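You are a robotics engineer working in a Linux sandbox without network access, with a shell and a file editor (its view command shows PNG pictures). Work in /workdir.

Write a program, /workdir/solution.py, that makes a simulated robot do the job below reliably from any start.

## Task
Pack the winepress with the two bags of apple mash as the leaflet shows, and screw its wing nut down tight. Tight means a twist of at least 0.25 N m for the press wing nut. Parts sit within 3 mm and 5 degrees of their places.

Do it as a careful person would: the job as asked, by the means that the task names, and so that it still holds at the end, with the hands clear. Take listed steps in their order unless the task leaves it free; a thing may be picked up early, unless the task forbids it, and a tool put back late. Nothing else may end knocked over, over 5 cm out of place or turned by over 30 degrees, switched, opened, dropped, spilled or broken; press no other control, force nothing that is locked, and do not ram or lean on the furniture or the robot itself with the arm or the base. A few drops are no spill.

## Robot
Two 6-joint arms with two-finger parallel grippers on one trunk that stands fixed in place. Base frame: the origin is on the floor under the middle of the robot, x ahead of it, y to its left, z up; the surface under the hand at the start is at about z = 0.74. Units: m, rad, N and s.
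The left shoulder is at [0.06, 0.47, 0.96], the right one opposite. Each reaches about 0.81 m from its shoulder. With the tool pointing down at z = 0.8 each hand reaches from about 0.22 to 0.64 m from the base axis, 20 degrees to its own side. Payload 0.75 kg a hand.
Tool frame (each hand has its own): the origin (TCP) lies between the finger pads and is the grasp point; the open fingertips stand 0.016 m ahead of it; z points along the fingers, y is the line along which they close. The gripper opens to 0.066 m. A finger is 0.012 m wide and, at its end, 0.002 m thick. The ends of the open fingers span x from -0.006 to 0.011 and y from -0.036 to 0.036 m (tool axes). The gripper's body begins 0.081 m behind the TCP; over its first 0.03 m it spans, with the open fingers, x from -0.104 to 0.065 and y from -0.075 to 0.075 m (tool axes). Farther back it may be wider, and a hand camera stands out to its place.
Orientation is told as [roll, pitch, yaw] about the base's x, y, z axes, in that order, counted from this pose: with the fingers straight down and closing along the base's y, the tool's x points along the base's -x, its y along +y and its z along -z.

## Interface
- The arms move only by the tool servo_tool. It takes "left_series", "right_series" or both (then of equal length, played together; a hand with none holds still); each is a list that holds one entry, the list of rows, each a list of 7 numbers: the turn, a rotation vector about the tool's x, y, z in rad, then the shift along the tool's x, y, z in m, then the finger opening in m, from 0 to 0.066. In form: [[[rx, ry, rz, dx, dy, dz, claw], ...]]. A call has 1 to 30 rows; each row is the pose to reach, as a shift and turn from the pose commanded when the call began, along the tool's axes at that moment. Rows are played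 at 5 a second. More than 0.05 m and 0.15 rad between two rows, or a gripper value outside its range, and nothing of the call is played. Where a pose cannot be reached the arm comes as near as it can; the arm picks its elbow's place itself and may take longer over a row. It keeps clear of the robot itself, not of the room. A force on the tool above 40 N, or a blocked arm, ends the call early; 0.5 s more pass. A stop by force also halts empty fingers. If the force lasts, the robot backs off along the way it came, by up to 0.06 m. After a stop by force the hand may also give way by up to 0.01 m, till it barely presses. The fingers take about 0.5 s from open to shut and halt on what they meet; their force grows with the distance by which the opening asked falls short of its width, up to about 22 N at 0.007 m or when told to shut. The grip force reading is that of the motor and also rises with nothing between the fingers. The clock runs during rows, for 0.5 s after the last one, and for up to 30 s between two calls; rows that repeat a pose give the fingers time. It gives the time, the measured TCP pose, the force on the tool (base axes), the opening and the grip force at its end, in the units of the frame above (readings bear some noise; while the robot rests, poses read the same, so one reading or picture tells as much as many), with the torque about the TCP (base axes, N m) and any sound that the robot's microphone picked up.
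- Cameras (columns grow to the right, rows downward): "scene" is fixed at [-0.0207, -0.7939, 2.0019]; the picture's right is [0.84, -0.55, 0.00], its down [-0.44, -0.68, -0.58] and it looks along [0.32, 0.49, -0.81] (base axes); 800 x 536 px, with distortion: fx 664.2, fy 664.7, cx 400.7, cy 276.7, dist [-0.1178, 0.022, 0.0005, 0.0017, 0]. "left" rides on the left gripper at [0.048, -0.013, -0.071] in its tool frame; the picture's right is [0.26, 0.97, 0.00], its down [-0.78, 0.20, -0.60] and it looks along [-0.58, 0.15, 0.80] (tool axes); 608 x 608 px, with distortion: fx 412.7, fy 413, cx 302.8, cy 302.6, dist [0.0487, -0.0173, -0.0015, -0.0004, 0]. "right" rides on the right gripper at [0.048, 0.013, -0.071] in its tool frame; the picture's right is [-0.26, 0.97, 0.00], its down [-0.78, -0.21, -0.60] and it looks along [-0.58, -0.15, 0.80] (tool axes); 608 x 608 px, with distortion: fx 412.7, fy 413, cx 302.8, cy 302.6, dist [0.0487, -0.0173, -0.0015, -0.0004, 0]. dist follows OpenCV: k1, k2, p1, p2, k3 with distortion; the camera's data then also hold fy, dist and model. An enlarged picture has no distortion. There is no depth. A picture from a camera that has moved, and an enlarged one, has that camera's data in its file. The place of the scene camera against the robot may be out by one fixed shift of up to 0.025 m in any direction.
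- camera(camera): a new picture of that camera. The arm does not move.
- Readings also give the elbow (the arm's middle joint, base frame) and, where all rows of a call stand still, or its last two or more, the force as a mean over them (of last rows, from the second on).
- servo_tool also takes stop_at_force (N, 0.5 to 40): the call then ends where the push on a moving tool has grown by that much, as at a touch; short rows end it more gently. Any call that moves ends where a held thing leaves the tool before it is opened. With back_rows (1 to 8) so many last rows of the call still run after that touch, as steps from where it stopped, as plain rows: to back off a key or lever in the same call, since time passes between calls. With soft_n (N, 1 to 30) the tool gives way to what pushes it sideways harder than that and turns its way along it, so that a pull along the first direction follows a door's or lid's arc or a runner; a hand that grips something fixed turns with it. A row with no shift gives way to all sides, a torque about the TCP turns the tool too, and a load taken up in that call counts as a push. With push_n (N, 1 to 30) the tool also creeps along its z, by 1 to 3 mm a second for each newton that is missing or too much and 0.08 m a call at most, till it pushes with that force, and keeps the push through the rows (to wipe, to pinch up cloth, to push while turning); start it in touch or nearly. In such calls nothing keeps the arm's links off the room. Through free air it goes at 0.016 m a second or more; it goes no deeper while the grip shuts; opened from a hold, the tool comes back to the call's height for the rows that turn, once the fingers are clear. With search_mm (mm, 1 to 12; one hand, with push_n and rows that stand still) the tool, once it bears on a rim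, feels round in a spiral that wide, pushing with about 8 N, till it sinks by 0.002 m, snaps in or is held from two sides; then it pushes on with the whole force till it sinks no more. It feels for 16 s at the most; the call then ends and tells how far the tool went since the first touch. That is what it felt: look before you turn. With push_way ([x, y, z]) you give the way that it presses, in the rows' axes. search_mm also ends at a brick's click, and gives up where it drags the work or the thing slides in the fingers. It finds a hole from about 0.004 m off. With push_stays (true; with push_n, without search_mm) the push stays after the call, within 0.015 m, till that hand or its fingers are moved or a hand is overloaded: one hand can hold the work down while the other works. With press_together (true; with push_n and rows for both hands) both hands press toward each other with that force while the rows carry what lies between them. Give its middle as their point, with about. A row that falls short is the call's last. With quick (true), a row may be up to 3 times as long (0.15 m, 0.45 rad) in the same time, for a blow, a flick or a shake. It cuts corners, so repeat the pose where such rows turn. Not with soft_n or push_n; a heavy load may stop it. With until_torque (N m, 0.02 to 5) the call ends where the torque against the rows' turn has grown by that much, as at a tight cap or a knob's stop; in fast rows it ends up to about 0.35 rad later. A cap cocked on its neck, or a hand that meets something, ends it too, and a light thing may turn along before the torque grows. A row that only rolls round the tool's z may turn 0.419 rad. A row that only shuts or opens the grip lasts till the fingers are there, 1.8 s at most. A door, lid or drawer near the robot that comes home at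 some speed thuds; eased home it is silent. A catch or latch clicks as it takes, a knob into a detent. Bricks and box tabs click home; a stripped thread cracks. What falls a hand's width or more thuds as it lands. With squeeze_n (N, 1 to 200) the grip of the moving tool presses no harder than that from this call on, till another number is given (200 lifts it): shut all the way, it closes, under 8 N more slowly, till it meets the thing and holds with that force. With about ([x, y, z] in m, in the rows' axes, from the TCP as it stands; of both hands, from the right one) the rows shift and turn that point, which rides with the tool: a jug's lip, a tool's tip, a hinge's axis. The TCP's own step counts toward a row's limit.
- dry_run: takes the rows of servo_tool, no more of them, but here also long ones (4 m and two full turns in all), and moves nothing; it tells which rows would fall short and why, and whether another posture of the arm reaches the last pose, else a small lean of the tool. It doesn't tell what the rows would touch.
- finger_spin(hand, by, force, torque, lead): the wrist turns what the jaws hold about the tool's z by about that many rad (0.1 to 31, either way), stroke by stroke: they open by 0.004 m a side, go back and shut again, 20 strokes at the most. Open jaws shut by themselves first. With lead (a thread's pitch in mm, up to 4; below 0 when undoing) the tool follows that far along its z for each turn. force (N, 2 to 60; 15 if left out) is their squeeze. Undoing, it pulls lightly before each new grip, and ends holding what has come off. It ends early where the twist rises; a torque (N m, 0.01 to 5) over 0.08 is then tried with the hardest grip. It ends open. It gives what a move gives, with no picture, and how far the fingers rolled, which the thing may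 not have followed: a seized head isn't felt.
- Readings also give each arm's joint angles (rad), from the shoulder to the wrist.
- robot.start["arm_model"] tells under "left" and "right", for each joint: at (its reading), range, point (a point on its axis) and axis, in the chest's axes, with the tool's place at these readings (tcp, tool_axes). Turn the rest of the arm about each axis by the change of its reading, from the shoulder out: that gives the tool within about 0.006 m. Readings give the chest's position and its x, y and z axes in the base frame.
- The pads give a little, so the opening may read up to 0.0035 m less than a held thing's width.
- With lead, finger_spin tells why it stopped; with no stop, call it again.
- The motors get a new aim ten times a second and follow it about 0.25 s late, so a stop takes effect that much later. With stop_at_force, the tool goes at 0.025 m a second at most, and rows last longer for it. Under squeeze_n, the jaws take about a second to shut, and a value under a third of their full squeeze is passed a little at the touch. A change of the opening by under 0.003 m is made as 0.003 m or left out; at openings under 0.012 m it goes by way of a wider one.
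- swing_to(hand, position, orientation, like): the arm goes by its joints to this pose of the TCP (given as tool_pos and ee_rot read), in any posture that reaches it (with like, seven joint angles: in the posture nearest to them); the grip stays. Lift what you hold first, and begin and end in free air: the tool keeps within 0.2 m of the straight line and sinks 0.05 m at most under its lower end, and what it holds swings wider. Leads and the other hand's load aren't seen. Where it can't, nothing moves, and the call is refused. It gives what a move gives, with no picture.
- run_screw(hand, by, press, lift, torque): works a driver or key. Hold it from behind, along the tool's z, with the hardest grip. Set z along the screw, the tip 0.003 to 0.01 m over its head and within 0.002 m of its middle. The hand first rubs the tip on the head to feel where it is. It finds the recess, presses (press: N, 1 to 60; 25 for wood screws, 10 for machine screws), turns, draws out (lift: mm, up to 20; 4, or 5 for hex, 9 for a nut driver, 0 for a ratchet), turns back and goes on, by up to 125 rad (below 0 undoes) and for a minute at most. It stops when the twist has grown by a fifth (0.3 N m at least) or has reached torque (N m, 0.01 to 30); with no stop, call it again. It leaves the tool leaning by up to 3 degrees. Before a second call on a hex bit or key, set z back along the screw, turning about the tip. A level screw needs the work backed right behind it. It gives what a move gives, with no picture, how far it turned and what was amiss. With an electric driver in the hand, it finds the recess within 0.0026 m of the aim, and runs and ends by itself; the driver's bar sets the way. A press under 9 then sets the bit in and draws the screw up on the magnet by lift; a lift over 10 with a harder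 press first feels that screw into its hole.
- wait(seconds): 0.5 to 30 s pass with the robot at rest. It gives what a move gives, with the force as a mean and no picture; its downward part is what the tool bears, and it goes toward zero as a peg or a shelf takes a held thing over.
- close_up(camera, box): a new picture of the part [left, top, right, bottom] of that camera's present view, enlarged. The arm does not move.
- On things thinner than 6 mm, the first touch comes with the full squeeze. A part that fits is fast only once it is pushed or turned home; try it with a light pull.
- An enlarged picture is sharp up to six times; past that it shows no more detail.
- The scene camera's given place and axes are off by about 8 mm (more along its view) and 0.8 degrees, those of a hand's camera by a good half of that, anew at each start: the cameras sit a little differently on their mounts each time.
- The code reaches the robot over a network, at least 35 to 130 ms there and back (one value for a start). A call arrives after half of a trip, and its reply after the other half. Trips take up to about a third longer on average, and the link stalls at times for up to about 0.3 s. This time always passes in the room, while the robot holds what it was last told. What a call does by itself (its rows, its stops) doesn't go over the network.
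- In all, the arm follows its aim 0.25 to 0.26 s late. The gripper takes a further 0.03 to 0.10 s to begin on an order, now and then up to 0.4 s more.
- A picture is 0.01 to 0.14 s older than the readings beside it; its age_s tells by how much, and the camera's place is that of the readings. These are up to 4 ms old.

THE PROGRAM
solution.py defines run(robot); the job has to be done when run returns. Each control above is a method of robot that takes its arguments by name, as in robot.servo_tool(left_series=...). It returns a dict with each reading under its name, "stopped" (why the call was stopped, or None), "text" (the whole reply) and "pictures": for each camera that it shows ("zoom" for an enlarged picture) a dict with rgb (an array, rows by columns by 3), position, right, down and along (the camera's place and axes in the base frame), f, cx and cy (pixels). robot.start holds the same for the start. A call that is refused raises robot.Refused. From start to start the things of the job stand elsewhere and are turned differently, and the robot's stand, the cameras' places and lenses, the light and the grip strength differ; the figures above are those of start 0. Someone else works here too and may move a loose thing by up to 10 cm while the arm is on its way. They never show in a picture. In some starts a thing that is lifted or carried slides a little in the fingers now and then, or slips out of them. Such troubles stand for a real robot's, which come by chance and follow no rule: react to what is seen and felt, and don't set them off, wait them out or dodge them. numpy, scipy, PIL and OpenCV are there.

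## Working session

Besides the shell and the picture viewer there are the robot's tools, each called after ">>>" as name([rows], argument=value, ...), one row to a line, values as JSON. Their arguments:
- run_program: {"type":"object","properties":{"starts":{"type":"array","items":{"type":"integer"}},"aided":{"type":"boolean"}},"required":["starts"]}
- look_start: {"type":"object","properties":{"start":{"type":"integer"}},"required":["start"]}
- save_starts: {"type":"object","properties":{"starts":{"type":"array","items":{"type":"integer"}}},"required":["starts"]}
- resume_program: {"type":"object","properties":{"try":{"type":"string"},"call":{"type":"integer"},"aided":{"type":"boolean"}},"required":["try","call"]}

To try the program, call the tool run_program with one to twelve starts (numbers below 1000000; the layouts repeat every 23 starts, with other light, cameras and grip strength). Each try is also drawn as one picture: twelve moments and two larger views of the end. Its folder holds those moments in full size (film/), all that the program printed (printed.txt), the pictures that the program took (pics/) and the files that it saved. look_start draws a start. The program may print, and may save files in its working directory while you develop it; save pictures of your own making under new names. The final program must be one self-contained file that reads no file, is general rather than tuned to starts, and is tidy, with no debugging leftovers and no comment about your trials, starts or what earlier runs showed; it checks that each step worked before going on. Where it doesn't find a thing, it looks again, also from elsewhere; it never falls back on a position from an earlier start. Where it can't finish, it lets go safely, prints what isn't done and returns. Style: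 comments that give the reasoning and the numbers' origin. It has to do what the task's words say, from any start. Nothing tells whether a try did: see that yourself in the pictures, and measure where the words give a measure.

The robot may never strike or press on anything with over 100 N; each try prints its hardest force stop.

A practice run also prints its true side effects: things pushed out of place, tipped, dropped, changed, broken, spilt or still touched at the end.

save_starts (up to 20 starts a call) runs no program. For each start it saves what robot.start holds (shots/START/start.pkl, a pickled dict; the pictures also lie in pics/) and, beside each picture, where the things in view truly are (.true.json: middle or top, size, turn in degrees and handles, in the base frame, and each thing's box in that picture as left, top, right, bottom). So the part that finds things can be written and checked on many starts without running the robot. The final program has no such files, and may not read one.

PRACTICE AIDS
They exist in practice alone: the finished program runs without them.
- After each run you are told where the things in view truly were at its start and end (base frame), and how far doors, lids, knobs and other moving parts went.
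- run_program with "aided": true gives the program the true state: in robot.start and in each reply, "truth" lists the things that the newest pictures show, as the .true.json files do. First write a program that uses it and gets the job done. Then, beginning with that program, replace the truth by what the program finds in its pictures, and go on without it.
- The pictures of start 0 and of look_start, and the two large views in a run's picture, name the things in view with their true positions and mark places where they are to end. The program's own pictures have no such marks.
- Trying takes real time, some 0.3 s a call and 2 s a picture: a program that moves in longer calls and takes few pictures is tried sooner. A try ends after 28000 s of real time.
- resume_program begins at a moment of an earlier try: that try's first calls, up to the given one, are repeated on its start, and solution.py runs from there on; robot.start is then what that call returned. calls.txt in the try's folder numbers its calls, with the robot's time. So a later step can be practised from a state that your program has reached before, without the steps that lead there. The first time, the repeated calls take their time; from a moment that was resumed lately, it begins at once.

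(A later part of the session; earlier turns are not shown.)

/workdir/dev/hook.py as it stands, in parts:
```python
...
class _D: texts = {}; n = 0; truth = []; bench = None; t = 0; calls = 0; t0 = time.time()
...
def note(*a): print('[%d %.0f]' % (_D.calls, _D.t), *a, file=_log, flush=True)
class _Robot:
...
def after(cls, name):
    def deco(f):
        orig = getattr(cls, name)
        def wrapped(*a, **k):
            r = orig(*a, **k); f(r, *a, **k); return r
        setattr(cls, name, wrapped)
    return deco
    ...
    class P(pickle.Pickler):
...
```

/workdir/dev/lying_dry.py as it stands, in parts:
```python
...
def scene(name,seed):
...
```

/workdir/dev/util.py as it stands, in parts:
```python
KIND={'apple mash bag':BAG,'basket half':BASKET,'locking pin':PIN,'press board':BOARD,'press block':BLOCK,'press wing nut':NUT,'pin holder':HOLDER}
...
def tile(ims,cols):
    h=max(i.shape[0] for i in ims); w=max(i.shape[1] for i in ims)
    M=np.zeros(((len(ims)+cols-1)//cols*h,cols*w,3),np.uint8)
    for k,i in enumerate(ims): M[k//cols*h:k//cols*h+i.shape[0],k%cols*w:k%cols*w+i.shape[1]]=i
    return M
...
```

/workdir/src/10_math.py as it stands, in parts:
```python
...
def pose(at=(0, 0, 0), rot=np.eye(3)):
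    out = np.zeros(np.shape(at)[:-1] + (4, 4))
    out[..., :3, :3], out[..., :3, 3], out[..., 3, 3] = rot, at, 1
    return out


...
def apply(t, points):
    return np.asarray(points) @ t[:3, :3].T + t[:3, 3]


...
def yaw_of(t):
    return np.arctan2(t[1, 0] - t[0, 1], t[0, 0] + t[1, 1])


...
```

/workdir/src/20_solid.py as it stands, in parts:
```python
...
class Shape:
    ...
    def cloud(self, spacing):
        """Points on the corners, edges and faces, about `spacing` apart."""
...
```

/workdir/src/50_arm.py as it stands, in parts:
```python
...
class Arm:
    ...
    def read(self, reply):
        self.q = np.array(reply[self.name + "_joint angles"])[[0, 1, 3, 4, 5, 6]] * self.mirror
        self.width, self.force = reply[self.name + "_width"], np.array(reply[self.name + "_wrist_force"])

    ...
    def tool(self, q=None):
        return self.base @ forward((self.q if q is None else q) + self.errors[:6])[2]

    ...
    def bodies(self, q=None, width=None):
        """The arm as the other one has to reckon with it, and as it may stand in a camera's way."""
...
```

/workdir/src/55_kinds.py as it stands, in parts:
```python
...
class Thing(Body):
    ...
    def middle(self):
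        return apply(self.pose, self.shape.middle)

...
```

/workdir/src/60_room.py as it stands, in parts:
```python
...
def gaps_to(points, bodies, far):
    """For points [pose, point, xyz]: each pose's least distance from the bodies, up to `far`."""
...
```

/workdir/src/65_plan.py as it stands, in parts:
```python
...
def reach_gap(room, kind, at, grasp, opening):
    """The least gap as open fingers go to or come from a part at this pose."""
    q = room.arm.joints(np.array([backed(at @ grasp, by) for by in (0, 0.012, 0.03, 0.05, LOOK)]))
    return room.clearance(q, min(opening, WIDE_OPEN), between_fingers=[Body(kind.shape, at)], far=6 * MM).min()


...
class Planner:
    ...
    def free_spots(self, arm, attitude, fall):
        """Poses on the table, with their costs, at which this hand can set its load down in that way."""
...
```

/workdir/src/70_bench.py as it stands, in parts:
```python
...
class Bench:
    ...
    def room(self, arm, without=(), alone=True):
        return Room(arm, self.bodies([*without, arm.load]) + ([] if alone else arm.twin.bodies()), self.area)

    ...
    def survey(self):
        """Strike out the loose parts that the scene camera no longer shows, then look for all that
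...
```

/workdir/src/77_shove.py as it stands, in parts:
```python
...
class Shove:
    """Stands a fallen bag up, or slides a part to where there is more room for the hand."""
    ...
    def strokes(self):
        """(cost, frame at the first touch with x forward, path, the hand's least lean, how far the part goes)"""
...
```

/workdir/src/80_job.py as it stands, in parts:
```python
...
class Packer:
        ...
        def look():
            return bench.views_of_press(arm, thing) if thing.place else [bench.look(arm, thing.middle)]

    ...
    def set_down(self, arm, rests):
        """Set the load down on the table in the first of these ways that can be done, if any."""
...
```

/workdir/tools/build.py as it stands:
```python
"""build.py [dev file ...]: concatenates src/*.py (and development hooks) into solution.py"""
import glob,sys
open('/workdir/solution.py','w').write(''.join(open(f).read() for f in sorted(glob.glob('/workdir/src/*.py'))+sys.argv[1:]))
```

```bash
cd /workdir && cat dev/lying_dry.py dev/off.py; cat dev/hook.py; cat dev/inject.txt; cat dev/resume.txt
```

```text
exec(open('/workdir/dev/plan_dry.py').read().split("if __name__")[0])
# attitude: direction (own axes) that points down
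ATT={'bas_back':(BASKETS,(1,0,0),.25),'bas_face':(BASKETS,(-1,0,0),0),'bas_head':(BASKETS,(0,0,1),0),
 'boa_head':(BOARDS,(0,0,1),0),'boa_tilt':(BOARDS,(-.67,0,.74),0),'boa_edge':(BOARDS,(-1,0,0),0),
 'nut_head':(NUTS,(0,0,1),0),'nut_side':(NUTS,(0,.85,.53),0),'blo_side':(BLOCKS,(0,1,0),0),'blo_end':(BLOCKS,(1,0,0),0),'blo_up':(BLOCKS,(0,0,-1),0),
 'pin_flat':(PINS,(0,1,0),0),'pin_edge':(PINS,(1,0,0),0),'pin_head':(PINS,(0,0,1),0),
 'bag_face':(BAGS,(-1,0,0),0),'bag_back':(BAGS,(1,0,0),.1),'bag_up':(BAGS,(0,0,-1),0),'bas_up':(BASKETS,(0,0,-1),0),'boa_up':(BOARDS,(0,0,-1),0),'nut_up':(NUTS,(0,0,-1),0)}
def scene(name,seed):
    kind,down,rock=ATT[name]; rng=np.random.default_rng(seed); s=int(rng.integers(20)); b=bench_of(s); b.steps=steps=leaflet_steps(b.press.pose)
    n=[i for i,p in enumerate(steps) if p[0].kind is kind][0]
    todo=[p for st in steps[:n] for p in st]+([steps[n][rng.integers(2)]] if rng.random()<.5 and kind is not NUTS else [])
    for p in todo:
        t=[t for t in b.things if t.kind is p.kind and not t.place][0]; t.place=p; t.pose=p.target(p.turns[0]); t.resting=True
    t=[t for t in b.things if t.kind is kind and not t.place][-1]; home=t.middle
    b.things=[u for u in b.things if u is t or u.kind is not kind or u.place]
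    for _ in range(500):
        d=about(2,rng.normal(0,rock))@unit(np.array(down,float)); rot=about(2,rng.uniform(0,7))@tipping(d).as_matrix()
        xy=(home+(b.press.pose[:3,3]-home)*rng.uniform(0,1.1)+rng.normal(0,.05,3))[:2]
        P=pose((*xy,0),rot)@pose(-kind.shape.middle); P[2,3]+=TABLE-apply(P,kind.shape.corners)[:,2].min()
        pts=apply(P,kind.shape.cloud(6*MM))
        if pts[:,0].min()>b.area[0] and gaps_to(pts[None].astype(np.float32),b.bodies([t]),3*MM)[0]>MM and norm(xy-b.press.pose[:2,3])>.085: break
    t.pose=P; b.detours=0
    return b,t,[p for p in steps[n] if p not in todo],s
def case(a):
    name,seed=a; b,t,op,s=scene(name,seed); out=[]; t0=time.time(); d=(t.middle-b.press.pose[:3,3])[:2]; head='%s %d L%d at %s r%.0f:'%(name,seed,s,t.middle[:2],norm(d)/MM)
    try:
        for it in range(4):
            if not t.place: bring(b,op,out,[])
    except Trouble as e: out.append('!!! %s'%e)
    return head+' '+' '.join(o[4:] for o in out)+('' if t.place else '  FAIL')+' %.0fs'%(time.time()-t0)
if __name__=='__main__':
    n=int(sys.argv[1])
    with mp.Pool(2) as pool:
        for r in pool.imap(case,[(name,k) for name in sys.argv[2:] for k in range(n)]): print(r,flush=True)
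# offline: load src + hook, restore a checkpoint
import os,sys,glob,time
os.environ['OPENBLAS_NUM_THREADS']='1'
os.makedirs('/tmp/off_start0',exist_ok=True); os.chdir('/tmp/off_start0')
for f in sorted(glob.glob('/workdir/src/*.py'))+['/workdir/dev/hook.py']: exec(compile(open(f).read(),f,'exec'))
class _Fake:
    start={}; Refused=Exception
def load(run,call): return restore(glob.glob('/workdir/runs/%s*/state_%d.pkl'%(run,call))[0],_Fake())
def desc(kind,k):
    g=kind.grasps[k]; return 'site%s z%s x%s'%((apply(g,PAD)/MM).round(),g[:3,2].round(2),g[:3,0].round(1))


# ==== development hooks ====
import pickle, time, json, os, traceback
np.set_printoptions(precision=2, suppress=True, linewidth=200)
exec(open('/workdir/dev/util.py').read())
_PP = pickle.load(open('/workdir/dev/presses.pkl', 'rb'))
_START = int(os.getcwd().split('start')[-1].split('_')[0]) if 'start' in os.getcwd() else -1
import re
class _D: texts = {}; n = 0; truth = []; bench = None; t = 0; calls = 0; t0 = time.time()
_log = open('log.txt', 'w')
def note(*a): print('[%d %.0f]' % (_D.calls, _D.t), *a, file=_log, flush=True)
class _Robot:
    def __init__(s, r): s.r = r; s.start = r.start; s.Refused = r.Refused
    def __getattr__(s, name):
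        def call(**k):
            _D.calls += 1
            try: rep = getattr(s.r, name)(**k)
            except s.Refused as e: note('REFUSED', name, str(e)[:300]); raise
            if 'truth' in rep and name in ('camera', 'close_up'): _D.truth = rep['truth']
            _D.t = rep.get('t', _D.t); _D.last = rep
            for line in rep.get('text', '').split('\n'):
                if any(w in line.lower() for w in ('sound', 'heard', 'thud', 'crack', 'click')): note('SOUND', line[:200])
            for key in rep:
                if 'reach' in key: note('SHORT', key, rep[key], [a.q for a in _D.bench.arms if a.name in key])
            if rep.get('stopped'): note('STOPPED', name, rep['stopped'])
            return rep
        return call
def _to_world():
    p = _D.bench.press.pose
    return p @ inv(flat(*(_PP[_START % 23] if _START % 23 in _PP else np.round(p[:2, 3] / .05) * .05), TABLE))
def _err(thing, at=None):
    at = thing.pose if at is None else at
    c = [_to_world() @ true_pose(t)[1] for t in _D.truth if t['name'] in KIND and KIND[t['name']] is thing.shape]
    if not c: return '?'
    T = min(c, key=lambda T: norm(apply(T, thing.shape.middle) - apply(at, thing.shape.middle)))
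    d = (apply(at, thing.shape.middle) - apply(T, thing.shape.middle)) @ T[:3, :3] / MM
    return '(%.1f %.1f %.1f | %.1f t%.1f)' % (*d, wrap(yaw_of(inv(T) @ at), thing.kind.period) / DEG, np.arccos(min(at[2, 2], 1)) / DEG)
_fit = fit
def fit(views, bodies, reaches=(12, 5)):
    every = _fit(views, bodies, reaches); _D.n += 1
    cv2.imwrite('f%04d.jpg' % _D.n, draw(every[-1]) if len(every) != 2 else tile([draw(l) for l in every], 2), [cv2.IMWRITE_JPEG_QUALITY, 85]); _D.every = every
    return every
def after(cls, name):
    def deco(f):
        orig = getattr(cls, name)
        def wrapped(*a, **k):
            r = orig(*a, **k); f(r, *a, **k); return r
        setattr(cls, name, wrapped)
    return deco
Bench.other = lambda b, arm: b.arms[arm is b.arms[0]]
_binit = Bench.__init__
def _init(s, robot): _D.bench = s; _binit(s, robot if isinstance(robot, _Robot) else _Robot(robot))
Bench.__init__ = _init
@after(Bench, 'find_parts')
def _(r, b, *a, **k):
    note('survey f%d press' % _D.n, b.press.pose[:2, 3], '%.1f' % (yaw_of(b.press.pose) / DEG), 'area', b.area, 'cpu %.0f' % time.process_time(), 'missing', [k.name for k in KINDS if b.missing(k)])
    for t in b.things: note('   ', t.kind.name, t.middle, _err(t))
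@after(Bench, 'set_up')
def _(r, b):
    b.overview(); note('set up; errors', ' '.join(t.kind.name[:3] + _err(t) for t in b.things), 'area', b.area, 'cpu %.0f' % time.process_time())
@after(Packer, 'press_home')
def _(r, p, arm, target): note(' pressed', _dev(arm.load.pose, target, arm.load.shape), 'true', _true_dev(arm.load, target))
@after(Packer, 'centre')
def _(r, p, arm, target): note(' centred', _dev(arm.load.pose, target, arm.load.shape), 'true', _true_dev(arm.load, target))
@after(Packer, 'set_straight')
def _(r, p, *a): note('SET STRAIGHT')
@after(Packer, 'take_off')
def _(r, p, t): note('TOOK OFF', t.kind.name)
@after(Bench, 'watch')
def _(r, b, arm, targets):
    o = b.other(arm); d = (o.tool() @ o.mount)[:3, 3] - apply(targets[-1], arm.load.shape.middle); note('  watch', o.watching, (d / MM).round())
@after(Bench, 'check_press')
def _(r, b): note('CHECKED')
@after(Bench, 'survey')
def _(r, b): note('survey done; missing', [k.name for k in KINDS if b.missing(k)], 'cpu %.0f' % time.process_time())
@after(Bench, 'lose')
def _(r, b, t): note('LOSE', t.kind.name, t.middle)
def _tru(kind, m):
    c = [t for t in _D.truth if KIND.get(t['name']) is kind.shape]
    if not c: return '?'
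    t = min(c, key=lambda t: norm(apply(_to_world(), t['centre']) - m)); return '%s tilt %s' % (((m - apply(_to_world(), t['centre'])) / MM).round(), t.get('tilt'))
@after(Bench, 'look_round')
def _(views, b, spot, *a):
    note('EXAMINE', spot, len(views)); _D.n += 1
    if views: cv2.imwrite('e%04d.jpg' % _D.n, tile([v.rgb[..., ::-1].clip(0, 255).astype(np.uint8) for v in views], 3)); _dump('exam_%d.pkl' % _D.calls, (b, views, spot, _D.truth))
@after(Bench, 'make_out')
def _(t, b, kind, views, spot):
    note('MADE OUT f%d' % _D.n, kind.name, t and '%s up %s err %s' % (t.middle, t.pose[2, :3], _tru(kind, t.middle)))
@after(Packer, 'set_down')
def _(r, p, arm, *a): note('SET DOWN', r)
@after(Packer, 'hand_over')
def _(r, p, arm, *a): note('HANDED OVER')
@after(Arm, 'calibrate')
def _(r, a):
    m = np.concatenate([l.match for l in _D.every])
    note('calib f%d' % _D.n, a.name, '%d %.2f' % (len(m), (m > .5).mean()), 'res', r.round(1), 'j', (a.errors[:6] / DEG).round(1), 'b', (a.errors[6:9] / MM).round(0), (a.errors[9:12] / DEG).round(1), 'm', (a.errors[12:15] / MM).round(1), (a.errors[15:] / DEG).round(1))
_tinit = Trouble.__init__
def _t(s, *a): note('TROUBLE f%d' % _D.n, *a); _tinit(s, *a)
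Trouble.__init__ = _t
def _sup(*b): return '%d %.2f' % support(_D.every, *b)
def _dev(at, target, shape):
    d = inv(target) @ at
    return '<%.1f %.1f %.1f | %.1f %.1f %.1f>' % (*((apply(d, shape.middle) - shape.middle) / MM), *(turn_of(d[:3, :3]) / DEG))
def _true_dev(thing, target):
    c = [_to_world() @ true_pose(t)[1] for t in _D.truth if t['name'] in KIND and KIND[t['name']] is thing.shape]
    if not c: return '?'
    T = min(c, key=lambda T: norm(apply(T, thing.shape.middle) - apply(target, thing.shape.middle)))
    if thing.kind.period < 4 and abs(wrap(yaw_of(inv(target) @ T))) > 1.6: T = T @ flat(yaw=np.pi)
    tt = min([t for t in _D.truth if t['name'] in KIND and KIND[t['name']] is thing.shape], key=lambda t: norm(apply(_to_world(), t['centre']) - apply(T, thing.shape.middle)))
    return _dev(T, target, thing.shape).replace('| 0.0 0.0', '|').replace('| -0.0 0.0', '|').replace('| 0.0 -0.0', '|').replace('| -0.0 -0.0', '|') + ('tilt%s' % tt['tilt'] if tt.get('tilt') else '')
_locate = Bench.locate
def _l(b, thing, views, *a):
    try: _locate(b, thing, views, *a)
    finally: note('  locate f%d' % _D.n, thing.kind.name, _sup(thing), 'err', _err(thing))
Bench.locate = _l
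@after(Bench, 'views_of_press')
def _(r, b, arm, *a):
    m = _D.every[0].match; t = arm.tool()[:3, 3]
    _D.fixnote = 'f%d %d %.2f fix %s %.2f' % (_D.n, len(m), (m > .5).mean() if len(m) else 0, ((t - apply(inv(arm.fix), t)) / MM).round(1), norm(turn_of(arm.fix[:3, :3])) / DEG)
@after(Bench, 'see_load')
def _(r, b, arm, views):
    note('  load f%d' % _D.n, '%s %.2f' % (r, arm.grip_seen), 'slid', _dev(arm.grip, _D.lay, arm.load.shape), 'err', _err(arm.load), getattr(_D, 'fixnote', ''), 'w %.1f' % (arm.width / MM), 'F', arm.force); _D.fixnote = ''
_squared = squared_up
def squared_up(*a): _D.lay = _squared(*a); return _D.lay
@after(Packer, 'guide')
def _(r, p, arm, target, *a): note(' guided' if r else ' CAUGHT', _dev(arm.load.pose, target, arm.load.shape), 'true', _true_dev(arm.load, target))
_inspect = Bench.inspect
def _i(b, t, views):
    try: return _inspect(b, t, views)
    finally:
        T = t.place.target(t.place.nearest_turn(t.pose))
        note('PUT f%d' % _D.n, t.kind.name, t.resting, _sup(t), _dev(t.pose, T, t.shape), 'TRUE', _true_dev(t, T), 'real %.0f' % (time.time() - _D.t0))
Bench.inspect = _i
def _nut(): return [(t['foot_top_z'][0], t['yaw'], t.get('tilt')) for t in _D.truth if 'nut' in t['name']]
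@after(Crank, 'see_nut')
def _(r, c, *a): note('NUT f%d' % _D.n, c.arm.name, 'lean %.0f' % (np.arccos(-c.rot[2, 2]) / DEG), _sup(c.nut), 'z %.1f yaw %.0f' % ((c.height - TABLE) / MM, yaw_of(c.nut.pose) / DEG), _nut())
@after(Crank, 'push')
def _(r, c, by, force=0, **k): note('  crank %.0f F %.1f: angle %.0f went %.1f twist %.2f' % (by / DEG, force, c.angle / DEG, r[0] / DEG, r[1]), c.arm.force)
@after(Bench, 'undisturbed')
def _(r, b):
    if not r: note('TROUBLE disturbed')
@after(Planner, 'pick')
def _(r, p, *a, **k):
    if r is None: return
    g = p.kind.grasps[r[1]]
    note('PICK', p.kind.name, r[0].name, r[2].middle, 'site', (apply(g, PAD) / MM).round(), 'lean %.0f' % (np.arccos(-(r[2].pose @ g)[2, 2]) / DEG), '' if p.kind.true[r[1]] else 'ROLL')

_D.moves = []
_follow = Arm.follow
def _f(a, path, pace=0.8, free=True, **k):
    q0 = a.q.copy(); _follow(a, path, pace, free, **k)
    _D.moves.append((a.name, q0, a.goal.copy(), inverse(inv(a.shoulder) @ a.sent), a.q.copy(), a.way.copy(), a.load and a.load.kind.name, free, a.force.copy(), _D.calls))
Arm.follow = _f
# ---- practice drops: the fingers are opened on the way
_INJECT = float(open('/workdir/dev/inject.txt').read()) * (2300 <= _START < 4600); _luck = np.random.default_rng(_START + 1000); _dropped = set()
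_travel = Bench.travel
def _drop(b, arm, goal):
    arm.fix = np.eye(4); path = between([arm.goal, *b.room(arm, alone=False).route(goal)], 0.02); path = path[1:int(len(path) * _luck.uniform(.15, .85)) + 4]
    if len(path) > 6: arm.follow(path[:-5], .35)
    t = arm.tool(arm.goal); low = apply(t @ arm.grip, arm.load.shape.corners)[:, 2].min() - TABLE
    for _ in range(5 if _luck.random() < .6 else 0):
        line = arm.line(pose(t[:3, 3], turn(_luck.normal(0, .2, 3)) @ t[:3, :3]))
        if line is not None and b.room(arm).clearance(line, arm.width, arm.grip, arm.load.shape).min() > .008: arm.follow(line[1:], .5); break
    note('INJECT', arm.load.kind.name, arm.tool()[:3, 3], 'above table %.0f' % (low / MM))
    arm.opening = min(arm.width + .004 + .008 * _luck.random(), WIDE_OPEN); arm.follow(path[-5:] - path[-6:][0] + arm.goal, .35)
    arm.anchored = False; raise Trouble('practice drop')
def _tr(b, arm, goal, *a):
    key = sum(t.place is not None for t in b.things)
    if arm.load and getattr(_D, 'drop_now', False): _D.drop_now = False; _drop(b, arm, goal)
    if arm.load and key not in _dropped:
        _dropped.add(key)
        if _luck.random() < _INJECT: _drop(b, arm, goal)
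    _travel(b, arm, goal, *a)
Bench.travel = _tr
def drop_all(robot):
    b = Bench(robot); b.set_up(); P = Packer(b)
    for places in [b.steps[k] for k in (6, 4, 2, 3, 0, 1)]:
        for thing in [t for t in b.things if t.kind is places[0].kind][:2]:
            try:
                if thing not in b.things: continue
                P.planner = Planner(b, [thing], places); offer = P.planner.pick(12)
                if offer is None: continue
                P.take(*offer); _D.drop_now = True; P.deliver(offer[0])
            except Trouble:
                _D.drop_now = False
                for _ in range(2):
                    try: P.recover(); break
                    except Trouble: pass
    checkpoint(P)
def lay_out(robot):
    b = Bench(robot); b.set_up(); P = _D.packer = Packer(b)
    for k, tilts in ((0, (-35, 40)), (1, (35, 35))):
        places = b.steps[k]
        for thing, tilt in zip([t for t in b.things if t.kind is places[0].kind], tilts):
            if (_START // 2300) % 2 != (k + 1) % 2: continue
            try:
                P.planner = Planner(b, [thing], places); offer = P.planner.pick(0); P.take(*offer); P.planner.endings = []
                att = about(1, tilt * DEG); fall = pose(thing.shape.middle + (np.sign(tilt) * .04, 0, -.02), about(1, np.sign(tilt) * np.pi / 2 - tilt * DEG)) @ pose(-thing.shape.middle)
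                P.set_down(offer[0], [(att, fall)]); b.survey()
            except Trouble: P.recover()
    checkpoint(P); finish_exp(P)
def finish_exp(P):
    k = 1 - (_START // 2300) % 2; P.bench.steps = P.bench.steps[k:k + 1]; P.twist = 1; _D.moves_left = 9
    try: P.pack()
    except Trouble as e: print('Stopping', e)
_next = Packer.next_move
def _nm(p):
    _D.moves_left = getattr(_D, 'moves_left', 999) - 1
    return _D.moves_left >= 0 and _next(p)
Packer.next_move = _nm
@after(Shove, '__init__')
def _(r, s, b, t): note('SHOVE', t.kind.name, t.middle, s.offer and (s.offer[0].name, 'travel', s.offer[2], 'z', s.offer[1][1][:3, 2], 'n', len(s.offer[1])))
@after(Shove, 'carry_out')
def _(r, s): note('SHOVED', s.offer[0].force)
# ---- checkpoints
import io
def _globals():
    g = {}
    for k, v in list(globals().items()):
        if isinstance(v, (Shape, Kind)): g[k] = v
        if isinstance(v, type) and k[0] != '_': g[k] = v
    return g
def checkpoint(obj): _dump('state_%d.pkl' % _D.calls, obj); note('checkpoint', _D.calls)
def _dump(path, obj):
    names = {id(v): k for k, v in _globals().items()}
    class P(pickle.Pickler):
        def persistent_id(s, o): return 'robot' if isinstance(o, _Robot) else 'Planner' if isinstance(o, Planner) else names.get(id(o))
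    with open(path, 'wb') as f: P(f).dump(obj)
def restore(path, robot):
    r = _Robot(robot); g = _globals()
    class U(pickle.Unpickler):
        def persistent_load(s, k): return r if k == 'robot' else g[k]
    _D.calls = int(path.split('_')[-1][:-4])
    o = U(open(path, 'rb')).load(); _D.bench = o[0] if isinstance(o, tuple) else getattr(o, 'bench', o)
    for a in _D.bench.arms: a.__dict__.setdefault('watching', False); a.twin = _D.bench.other(a)
    _D.bench.__dict__.setdefault('lost', [])
    if isinstance(o, Packer): o.__dict__.setdefault('failures', 0)
    for t in _D.bench.things: t.__dict__.setdefault('inspected', t.pose)
    for p in sum(getattr(_D.bench, 'steps', []), []): p.lead = p.lead if np.ndim(p.lead) else np.array([0, 1.5 * MM, 1.5 * DEG]) * (p.lead > 0)
    return o
_D.views = []
@after(Bench, 'look')
def _(view, b, arm, spot):
    _D.views.append(dict(call=_D.calls, arm=arm.name, q=arm.q.copy(), tool=inv(arm.fix) @ arm.tool(), mount=arm.mount, width=arm.width, view=view.camera, load=arm.load and arm.load.kind.name, grip=arm.grip, truth=_D.truth, other=b.other(arm).q.copy(),
                         press=b.press.pose, things=[(t.kind.name, t.pose, bool(t.place), t is arm.load) for t in b.things]))
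def dump_views():
    pickle.dump(_D.moves, open('moves.pkl', 'wb'))
    for v in _D.views: v['view'] = getattr(v['view'], 'pose', v['view'])
    pickle.dump((_D.views, [(a.errors, a.given_mount, a.sightings) for a in _D.bench.arms]), open('views.pkl', 'wb'))
@after(Packer, 'next_move')
def _(r, p, *a): checkpoint(p)
@after(Packer, 'recover')
def _(r, p, *a): checkpoint(p)
@after(Packer, '__init__')
def _(r, p, *a): _D.packer = p; checkpoint(p)
_run = run
def run(robot):
    try:
        if robot.start.get('t', 0) > 1:
            P = _D.packer = restore(open('/workdir/dev/resume.txt').read().strip(), robot)
            try: P.pack()
            except Trouble as e: print('Stopping', e)
            P.stand_back(); P.report()
        elif _START >= 6900: lay_out(robot)
        elif _START >= 4600: drop_all(robot)
        else: _run(robot)
        b = _D.bench; b.overview(); seen = list(_D.truth)
        for v in reversed(_D.views):
            seen += [t for t in v['truth'] if not any(t['name'] == u['name'] and norm(np.subtract(t['centre'], u['centre'])) < .012 for u in seen)]
        _D.truth = seen
        if seen: note('FINAL', ' '.join(t.kind.name[:3] + _true_dev(t, t.place.target(t.place.nearest_turn(t.pose))).replace('.0', '') for t in b.things if t.place))
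    except Exception: note(traceback.format_exc())
    dump_views(); note('done real %.0f cpu %.0f' % (time.time() - _D.t0, time.process_time()))
0.4
/workdir/runs/026_start109/state_1227.pkl
```

```bash
cd /workdir && cat dev/plan_dry.py; cat src/45_search.py | sed -n 1,180p
```

```text
exec(open('/workdir/dev/off.py').read()); os.chdir('/workdir'); note=lambda *a:None
import multiprocessing as mp
class R: pass
LIMIT=float(os.environ.get('LIMIT',7.5))
apply_m=lambda T,m:T[:,:3,:3]@m+T[:,:3,3]
KK={k.shape:k for k in KINDS+(PINS,)}
LEAF={2:(711,-18,-7),3:(737,-153,5),4:(698,-110,-3),5:(723,65,5),6:(805,-77,1),7:(692,-151,-4),8:(733,-127,-3),9:(759,-36,8),10:(722,-88,8),11:(699,-46,5),13:(747,-84,0),14:(704,-162,-10),15:(723,-85,10),16:(771,32,-7),17:(765,-86,8),18:(680,-50,-5)}
def bench_of(s):
    st,T=start_of(s); r=R(); r.start=st; r.Refused=Exception; b=Bench(r); px,py=_PP[s]
    for a in b.arms: a.q=a.goal=a.parked
    b.area=np.array([px-.225,px+.525,py-.675,py+.675]); b.press=Body(PRESS,flat(px,py,TABLE)); L=LEAF.get(s,(px*1e3+260,py*1e3,0)); b.fixtures=[b.press,Body(LEAFLET,flat(L[0]*MM,L[1]*MM,TABLE,L[2]*DEG))]
    b.things=[Thing(KK[k],P) for k,P in (true_pose(t) for t in T if t['name'] in KIND)]
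    b.detours=0; return b
def bring(b,op,out,tilts):
    kind=op[0].kind; pl=Planner(b,[t for t in b.things if t.kind is kind and not t.place],op); o=pl.pick(np.inf if b.detours else LIMIT); tag=''
    if o and pl.meant: tag='=%.0f'%min(c+0.5*pick_strain(a,kind,(o[2].pose@kind.grasps[k])[None])[0]+pl.place_cost(a,k,p,t)+pl.pick_cost(a,k,o[2]) for c,a,k,p,t in pl.endings if a is o[0] and k==o[1] and p is pl.meant)
    if o is None:
        t=pl.things[0]; s=Shove(b,t)
        if not s.offer: raise Trouble('no grasp')
        tip=len(s.offer[1])>5; out.append('    %s%.0f'%('TIP' if tip else 'PUSH',np.arccos(-s.offer[1][0][2,2])/DEG)); t.pose=shifted(t.pose,s.offer[2])
        if tip: t.pose=flat(*(t.middle-.015*unit(s.offer[2]))[:2],TABLE,np.arctan2(*s.offer[2][1::-1])+np.pi*(t.pose[2,0]<0))@pose(-BAG.middle*(1,1,0))
        return
    arm,k,thing=o
    def grab(arm,k):
        arm.opening=kind.widths[k]+ROOMY; n1=len(b.room(arm,alone=False).route(arm.joints(backed(thing.pose@kind.grasps[k],LOOK))))
        arm.load=thing; arm.grip=inv(kind.grasps[k]); arm.width=kind.widths[k]; g=thing.pose@kind.grasps[k]
        out.append('%s %s%.0f%s'%(kind.name[:3],arm.name[0],np.arccos(-g[2,2])/DEG,'' if kind.true[k] else 'R')+tag); return n1
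    def go(arm,entry):
        t1=time.time(); legs=b.room(arm,alone=False).route(arm.joints(entry@inv(arm.grip))); T=arm.tool(between([arm.goal,*legs],.03))@arm.grip
        tilts.append((np.arccos(T[:,2,2].min().clip(-1,1))/DEG,(T[:,2,3].max()-max(T[0,2,3],T[-1,2,3]))/MM,np.average(T[1:,2,3]-TABLE,weights=norm(np.diff(T[:,:3,3],axis=0)))/MM,(apply_m(T,arm.load.shape.middle)[:,0].min()-b.area[0])/MM,len(legs),10*(time.time()-t1))); arm.q=arm.goal=legs[-1]
    grab(arm,k); arm.q=arm.goal=arm.joints(shifted(thing.pose,lift_of(kind)*UP)@kind.grasps[k])
    for _ in range(4):
        o=pl.place(arm)
        if o: go(arm,o[0].target(o[1],*kind.way[0])); thing.pose=o[0].target(o[1]); thing.place=o[0]; b.detours=0; break
        b.detours+=1; P,F=next((P for P in ((pl.stopover(arm,*r),r[1]) for r in kind.rests) if P[0] is not None),(None,None))
        if P is not None: go(arm,shifted(P,LIFT*UP)); thing.pose=P@F; out[-1]+=' FERRY'+('%.0f'%(np.arccos(P[2,2])/DEG) if kind is PINS else ''); break
        m=pl.meeting(arm)
        if m is None: raise Trouble('no meeting')
        go(arm,m[0]); thing.pose=m[0]; out[-1]+=' HAND z%.2f'%(m[0][2,3]-TABLE); taker=b.other(arm); grab(taker,m[1]); taker.q=taker.goal=taker.joints(m[0]@kind.grasps[m[1]])
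        arm.goal=arm.q=arm.joints(backed(arm.tool(),LOOK)); arm.load=None; b.room(arm,alone=False).route(arm.parked); arm.q=arm.goal=arm.parked; arm=taker
    arm.load=None; arm.q=arm.goal=arm.parked
def dry(s):
    b=bench_of(s); out=[]; t0=time.time(); tilts=[]
    try:
      for places in leaflet_steps(b.press.pose):
        for it in range(8):
            op=[p for p in places if not any(t.place is p for t in b.things)]
            if op: bring(b,op,out,tilts)
      c=Crank(b,[t for t in b.things if t.kind is NUTS][0],1); out.append('crank %s%.0f'%(c.arm.name[0],np.arccos(-c.rot[2,2])/DEG))
    except Trouble as e: out.append('!!! %s'%e)
    return '%d %.0fs '%(s,time.time()-t0)+'; '.join(out),tilts
if __name__=='__main__':
    with mp.Pool(2) as pool: Rs=pool.map(dry,list(map(int,sys.argv[1:])) or range(20),1)
    for line,_ in Rs: print(line)
    print('tilt, extra height, mean height, edge, legs, time*10; percentiles 0 10 50 75 90 100',np.percentile(np.array(sum((t for _,t in Rs),[])),(0,10,50,75,90,100),axis=0).round().T)


# ---------------------------------------------------------------- finding things anew

class Evidence:
    """What one view says for and against a thing of each colour standing within `area`
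    (x0, x1, y0, y1). What the robot hides, or a known body accounts for, says nothing."""

    def __init__(self, view, known, area):
        self.view, self.top, self.area = view, area, area + np.array([0.02, -0.05, 0.05, -0.05])
        origin = view.camera.pose[:3, 3]
        away = min(norm(view.on_level(view.centre, TABLE) - origin), 2 * (origin[2] - TABLE))
        self.stride = max(int(round(2 * MM * view.focal / away)), 1)
        self.cell = self.stride * away / view.focal
        self.like = np.dstack([shrunk(layer, self.stride) for layer in np.dsplit(colour_chances(view.rgb), 2)]) @ ALIKE
        self.account_for(known)

    def account_for(self, known):
        view, size = self.view, self.like.shape[:2]
        rays = view.rays(cell_middles(size, self.stride).reshape(-1, 2))
        depth, body, _, colour, _ = (x.reshape(*size, -1) for x in trace(known + view.hiders, view.camera.pose[:3, 3], rays))
        self.rays, self.depth = rays, np.where(body >= len(known), 0, depth).ravel()
        plain = np.where(colour == PAPER, 1 - self.like[..., GREEN, None], np.take_along_axis(self.like, colour, 2))
        plain = np.where(body >= len(known), 1, np.minimum(1.3 * plain, 1) * (body >= 0))[..., 0]
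        self.open = 1 - ndimage.maximum_filter(plain, 3).astype(np.float32)
        ends = (view.camera.pose[:3, 3] + rays.reshape(*size, 3) * depth)[..., :2]
        self.on_top = ((ends > self.top[::2]) & (ends < self.top[1::2])).all(-1)

    def matches(self, shape, period=2 * np.pi, tries=20):
        """The best few (score, pose) for a shape that stands upright on the table."""
        view, area, colours = self.view, self.area, np.unique(shape.colour)
        coarse = max(int(round(shape.radius / 30 / self.cell)), 1)
        stride, radius = coarse * self.stride, shape.radius / (coarse * self.cell)
        # Inside the outline the right colour counts 1, the bare table -1 and any other thing -0.4;
        # just outside it the table counts 1 and the thing's main colour -1.
        green, own = self.like[..., GREEN], self.like[..., shape.colour[0]]
        layers = [1.4 * self.like[..., c] - 0.6 * green - 0.4 for c in colours] + [green - own]
        layers = shrunk(np.dstack(layers) * self.open[..., None], coarse)
        spots = view.on_level(cell_middles(layers.shape[:2], stride), TABLE + shape.middle[2])
        within = ((spots[..., :2] > area[::2]) & (spots[..., :2] < area[1::2])).all(-1)
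        crowd = cv2.GaussianBlur(shrunk(self.like[..., colours].max(-1) * self.open, coarse) * within, (0, 0), 0.25 * radius)
        peaks = (crowd == ndimage.maximum_filter(crowd, int(0.6 * radius) | 1)) & (crowd > 0.1) & within
        found = []
        for spot in spots[peaks][np.argsort(-crowd[peaks])[:tries]]:
            yaws = np.arange(0, period, 15 * DEG)
            for reach in (0.7 * radius, 0.15 * radius):
                options = [self.slide(shape, pose(spot, about(2, yaw)) @ pose(-shape.middle), layers, stride, int(reach) + 1)
                           + (yaw,) for yaw in yaws]
                score, spot, yaw = max(options, key=lambda option: option[0])
                yaws = yaw + np.linspace(-10, 10, 5) * DEG
            if ((spot[:2] > area[::2]) & (spot[:2] < area[1::2])).all():
                found.append((score, pose(spot, about(2, yaw)) @ pose(-shape.middle)))
        return sorted(found, key=lambda match: -match[0])

    def slide(self, shape, at, layers, stride, reach):
        """Draw the shape at a pose and slide the drawing over the picture: best score and place."""
        view, centre = self.view, apply(at, shape.middle)
        outline = view.project(apply(at, shape.corners)) / stride
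        low, high = np.floor(outline.min(0)).astype(int) - 3, np.ceil(outline.max(0)).astype(int) + 3
        if (high - low).max() > 200:
            return -1.0, centre
        grid = cell_middles((high - low)[::-1], stride) + low * stride
        depth, piece, _ = shape.cast(apply(inv(at), view.camera.pose[:3, 3]), view.rays(grid.reshape(-1, 2)) @ at[:3, :3])
        labels = np.where(depth < np.inf, shape.colour[piece], -1).reshape(grid.shape[:2])
        inside = labels >= 0
        rim = ndimage.binary_dilation(inside, iterations=3) & ~inside
        drawing = np.dstack([0.6 * (labels == c) / max(inside.sum(), 1) for c in np.unique(shape.colour)]
                            + [0.4 * rim / max(rim.sum(), 1)])
        window = cv2.warpAffine(layers, np.c_[np.eye(2), reach - low], tuple(map(int, high - low + 2 * reach)),
                                flags=cv2.INTER_NEAREST)
        _, score, _, best = cv2.minMaxLoc(cv2.matchTemplate(window, drawing.astype(np.float32), cv2.TM_CCORR))
        return score, view.on_level(view.project(centre) + (np.array(best) - reach) * stride, centre[2])

    def stray(self, shape):
        """Per cell: how much it has of the shape's colours, and how much of that nothing known
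        accounts for. Beyond the table there may be any colour."""
        own = self.like[..., np.unique(shape.colour)].max(-1)
        return own, own * self.open * self.on_top

    def leads(self, shape):
        """Spots on the table where the most of a shape's colours is unaccounted for."""
        spots = self.view.on_level(cell_middles(self.open.shape, self.stride), TABLE + shape.half.min())
        within = ((spots[..., :2] > self.area[::2] - (0.015, 0)) & (spots[..., :2] < self.area[1::2])).all(-1)
        radius = shape.radius / self.cell
        crowd = cv2.GaussianBlur(self.stray(shape)[1] * within, (0, 0), 0.4 * radius)
        peaks = (crowd == ndimage.maximum_filter(crowd, int(2 * radius) | 1)) & (crowd > 0.08)
        return list(spots[peaks][np.argsort(-crowd[peaks])[:3]])

    def cover(self, shape, points):
        """For clouds [pose, point, xyz] of a shape: the area that each covers of its stray colours,
        less what it covers of other colours."""
        view, (own, stray) = self.view, self.stray(shape)
        coarse = max(int(round(shape.radius / 9 / self.cell)), 1)
        gain = shrunk(stray - (1 - own), coarse)
        seen = (points - view.camera.pose[:3, 3].astype(np.float32)) @ view.camera.pose[:3, :3].astype(np.float32)
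        u, v = np.moveaxis(view.flatten(seen) / (self.stride * coarse), -1, 0)
        shown = (u >= 0) & (u < gain.shape[1]) & (v >= 0) & (v < gain.shape[0])
        u, v = u * shown, v * shown
        shown &= norm(seen) < self.depth[(v * coarse).astype(int) * own.shape[1] + (u * coarse).astype(int)] + 3 * MM
        cells = np.sort(np.where(shown, v.astype(int) * gain.shape[1] + u.astype(int), -1), 1)
        return (gain.ravel()[cells] * (np.diff(cells, prepend=-1) > 0)).sum(1) * (coarse * self.cell) ** 2


@lru_cache
def hull_faces(shape):
    """The faces that a shape can lie on: their outward normals, distances from its middle and shares of the area."""
    hull = ConvexHull(shape.corners - shape.middle)
    first, face = np.unique(hull.equations.round(4) + 0.0, axis=0, return_index=True, return_inverse=True)[1:]
    sizes = np.bincount(face.ravel(), norm(np.cross(*np.diff(hull.points[hull.simplices], axis=1).swapaxes(0, 1))))
    return hull.equations[first, :3], -hull.equations[first, 3], sizes / sizes.sum()


def tipping(down):
    """The least rotations that make these directions point down."""
    return Rotation.from_quat(np.concatenate([np.cross(down, -UP) + (1e-9, 0, 0), 1 - down[..., 2:]], -1))


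def settled(shape, at):
    """A pose that is nearly that of lying on the table, made exactly so."""
    normals, heights, shares = hull_faces(shape)
    face = (np.log(shares) + 50 * normals @ -at[2, :3]).argmax()
    if normals[face] @ -at[2, :3] < np.cos(20 * DEG) or apply(at, shape.corners)[:, 2].min() > TABLE + 12 * MM:
        return at
    rot = tipping(at[:3, :3] @ normals[face]).as_matrix() @ at[:3, :3]
    return pose((*apply(at, shape.middle)[:2], TABLE + heights[face]), rot) @ pose(-shape.middle)


def tumbled(shape, evidences, spot, chance):
    """Poses near a spot, in any attitude, at which a shape covers its stray colours in all the views.
    Thousands are tried at random, most of them lying on a face of the shape's hull, and the best
    are improved by ever smaller random steps."""
    cloud, (normals, depths, shares), seeds = shape.cloud(shape.radius / 9) - shape.middle, hull_faces(shape), []
    faces = chance.choice(len(shares), (len(evidences), 3000), p=shares)
    for evidence, heights in zip(evidences, depths[faces]):
        origin, rays = evidence.view.camera.pose[:3, 3], evidence.rays
        near = norm(origin + rays * evidence.depth[:, None] - spot) < 0.17
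        odds = evidence.stray(shape)[1].ravel().astype(float) ** 3 * near + 1e-9
        cells = chance.choice(len(rays), len(heights), p=odds / odds.sum())
        seeds.append(origin + rays[cells] * (evidence.depth[cells] - heights / np.maximum(-rays[cells, 2], 0.3))[:, None])
    middles = np.vstack(seeds) + chance.normal(0, 0.2 * shape.radius, (faces.size, 3)) * (1, 1, 0)
    level = tipping(unit(normals[faces.ravel()] + chance.normal(0, 0.6, middles.shape) * (chance.random((faces.size, 1)) < 0.3)))

    def rated(middles, rots):
        points = carry(pose(middles, rots.as_matrix()), cloud)
        sunk = np.maximum(TABLE - points[..., 2].min(1), 0)[:, None] * UP
        return sum(e.cover(shape, points + sunk[:, None].astype(np.float32)) for e in evidences), middles + sunk, rots

    scores, middles, rots = rated(middles, Rotation.from_rotvec(chance.uniform(0, 2 * np.pi, (len(middles), 1)) * UP) * level)
    best = np.argsort(-scores)[:40]
    for size in np.geomspace(0.5, 0.06, 16):
        parents = np.repeat(best, 24)
        steps = chance.normal(0, size, (len(parents), 6)) * chance.random((len(parents), 1))
        steps[::24] = 0
        scores, middles, rots = rated(middles[parents] + 0.4 * shape.radius * steps[:, :3], Rotation.from_rotvec(steps[:, 3:]) * rots[parents])
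        best = scores.reshape(-1, 24).argmax(1) + np.arange(0, len(parents), 24)
    best, found = best[np.argsort(-scores[best])], []
    for at in pose(middles[best], rots[best].as_matrix()) @ pose(-shape.middle):
        if all(offset(shape, at, other) > 0.4 * shape.radius for other in found):
            found.append(at)
    return found[:8]


def shrunk(image, stride):
    rows, columns = (n // stride for n in image.shape[:2])
    return cv2.resize(image[:rows * stride, :columns * stride], (columns, rows), interpolation=cv2.INTER_AREA)


def cell_middles(size, stride):
    return (np.dstack(np.indices(size)[::-1]) + 0.5) * stride - 0.5


def table_area(view):
    """The rectangle (x0, x1, y0, y1) that the green top covers."""
    green = ndimage.binary_opening(shrunk(colour_chances(view.rgb)[..., GREEN], 4) > 0.7, iterations=3)
    patches, _ = ndimage.label(green)
    sizes = np.bincount(patches.ravel())
    spots = view.on_level(cell_middles(green.shape, 4)[green & (sizes[patches] > 0.03 * green.sum())], TABLE)
    return np.percentile(spots[:, :2], (0.1, 99.9), axis=0).T.ravel()
```

```bash
cd /workdir && cat > dev/tip_dbg.py <<'E'
exec(open('/workdir/dev/lying_dry.py').read().split("def case")[0])
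def case(a):
    name,seed=a; b,t,op,s=scene(name,seed); d=(t.middle-b.press.pose[:3,3])[:2]
    S=Shove.__new__(Shove); S.bench,S.thing=b,t
    tips=[x for x in S.strokes() if len(x[2])>1]
    out='%s %d L%d at %s rel %s axis %s tips %d'%(name,seed,s,t.middle[:2],(d/MM).round(),t.pose[:2,2],len(tips))
    old=Shove.strokes
    for x in tips:
        Shove.strokes=lambda self:[x]; n=[0]; sur=Shove.surcharge
        def f(self,*a): n[0]+=1; return sur(self,*a)
        Shove.surcharge=f; o=Shove(b,t).offer; Shove.surcharge=sur
        out+=' | h%.0f cost %.1f tried %d %s'%(yaw_of(x[1])/DEG,x[0],n[0],bool(o))
    Shove.strokes=old
    return out
if __name__=='__main__':
    with mp.Pool(2) as pool:
        for r in pool.imap(case,[(name,k) for name in sys.argv[2:] for k in range(int(sys.argv[1]))]): print(r,flush=True)
E
time python3 dev/tip_dbg.py 16 bag_face
```

```text
bag_face 0 L17 at [0.49 0.05] rel [ -7. 148.] axis [-1.    0.05] tips 0
bag_face 1 L9 at [ 0.4  -0.11] rel [-150.   -6.] axis [1.   0.03] tips 0
bag_face 2 L16 at [0.61 0.1 ] rel [110.  99.] axis [-0.8 -0.6] tips 2 | h-143 cost 4.6 tried 0 False | h37 cost 2.9 tried 13 False
bag_face 3 L16 at [0.63 0.2 ] rel [129. 203.] axis [0.59 0.8 ] tips 2 | h53 cost 2.9 tried 19 False | h-127 cost 4.8 tried 1 True
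bag_face 4 L14 at [0.33 0.1 ] rel [-124.  147.] axis [-0.37 -0.93] tips 1 | h68 cost 3.0 tried 3 True
bag_face 5 L13 at [0.49 0.05] rel [-12. 154.] axis [ 0.42 -0.91] tips 1 | h115 cost 1.5 tried 14 False
bag_face 6 L8 at [ 0.36 -0.21] rel [-138.  -55.] axis [-0.66 -0.76] tips 0
bag_face 7 L18 at [0.32 0.03] rel [-131.   79.] axis [0.01 1.  ] tips 1 | h89 cost 2.4 tried 47 True
bag_face 8 L14 at [0.36 0.15] rel [-95. 198.] axis [0.98 0.21] tips 0
bag_face 9 L8 at [ 0.35 -0.21] rel [-152.  -58.] axis [-0.87 -0.5 ] tips 0
bag_face 10 L15 at [0.46 0.03] rel [ 11. 127.] axis [-0.5  -0.86] tips 1 | h60 cost 1.5 tried 37 False
bag_face 11 L2 at [ 0.29 -0.07] rel [-156.   30.] axis [-0.98 -0.2 ] tips 0
bag_face 12 L12 at [ 0.54 -0.03] rel [45. 74.] axis [1.   0.03] tips 1 | h2 cost 4.6 tried 28 False
bag_face 13 L17 at [0.39 0.06] rel [-109.  162.] axis [ 0.26 -0.97] tips 1 | h105 cost 0.1 tried 14 True
bag_face 14 L3 at [ 0.34 -0.07] rel [-160.   27.] axis [-0.98  0.18] tips 0
bag_face 15 L18 at [0.42 0.12] rel [-28. 165.] axis [-0.17 -0.99] tips 1 | h80 cost 2.2 tried 22 False
real	0m3.285s
user	0m5.178s
sys	0m0.179s
```

```bash
cd /workdir && python3 - <<'E'
import sys; sys.path.insert(0,'/workdir/tools'); from ed import *
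sub('/workdir/dev/hook.py',"""                P.set_down(offer[0], [(att, fall)]); b.survey()
""","""                if k == 0 and _START < 8000:
                    def stop(arm, attitude, fall, pl=P.planner):
                        poses, down = pl.free_spots(arm, attitude, fall); keep = thing.pose
                        try:
                            for n in np.argsort(down)[::11][:150]:
                                if reach_gap(b.room(arm), pl.kind, poses[n], inv(arm.grip), arm.width + ROOMY) < 3 * MM: continue
                                thing.pose = poses[n] @ fall; thing.pose[2, 3] += TABLE - apply(thing.pose, BAG.corners)[:, 2].min()
                                if gaps_to(apply(thing.pose, BAG.cloud(9 * MM))[None].astype(np.float32), b.bodies([thing]), .04)[0] < .03: continue
                                load, arm.load = arm.load, None; o = Shove(b, thing).offer; arm.load = load
                                if o and len(o[1]) > 5: return poses[n]
                        finally: thing.pose = keep
                    P.planner.stopover = stop
                P.set_down(offer[0], [(att, fall)]); b.survey()
""")
sub('/workdir/dev/hook.py',"""@after(Shove, 'carry_out')
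def _(r, s): note('SHOVED', s.offer[0].force)""","""_carry = Shove.carry_out
def _co(s):
    arm = s.offer[0]; fo = Arm.follow
    def stepwise(a, path, pace=0.8, free=True, **k):
        if 'stop_at_force' not in k: return fo(a, path, pace, free, **k)
        pics = []
        for q in path:
            fo(a, [q], pace, free, **k); pics.append(s.bench.look(a, s.thing.middle).rgb[..., ::-1].clip(0, 255).astype(np.uint8))
            note('  stroke', a.tool()[:3, 3] / MM, a.force, [(t['centre'], t.get('tilt')) for t in _D.truth if KIND.get(t['name']) is s.thing.shape])
        _D.n += 1; cv2.imwrite('s%04d.jpg' % _D.n, tile(pics, 3))
    Arm.follow = stepwise
    try: _carry(s)
    finally: Arm.follow = fo; note('SHOVED', arm.force)
if 6900 <= _START < 8000: Shove.carry_out = _co""")
sub('/workdir/dev/hook.py',"_D.moves_left = 9","_D.moves_left = 9 if k else 4")
E
python3 tools/build.py dev/hook.py
```

```text
(no output)
```

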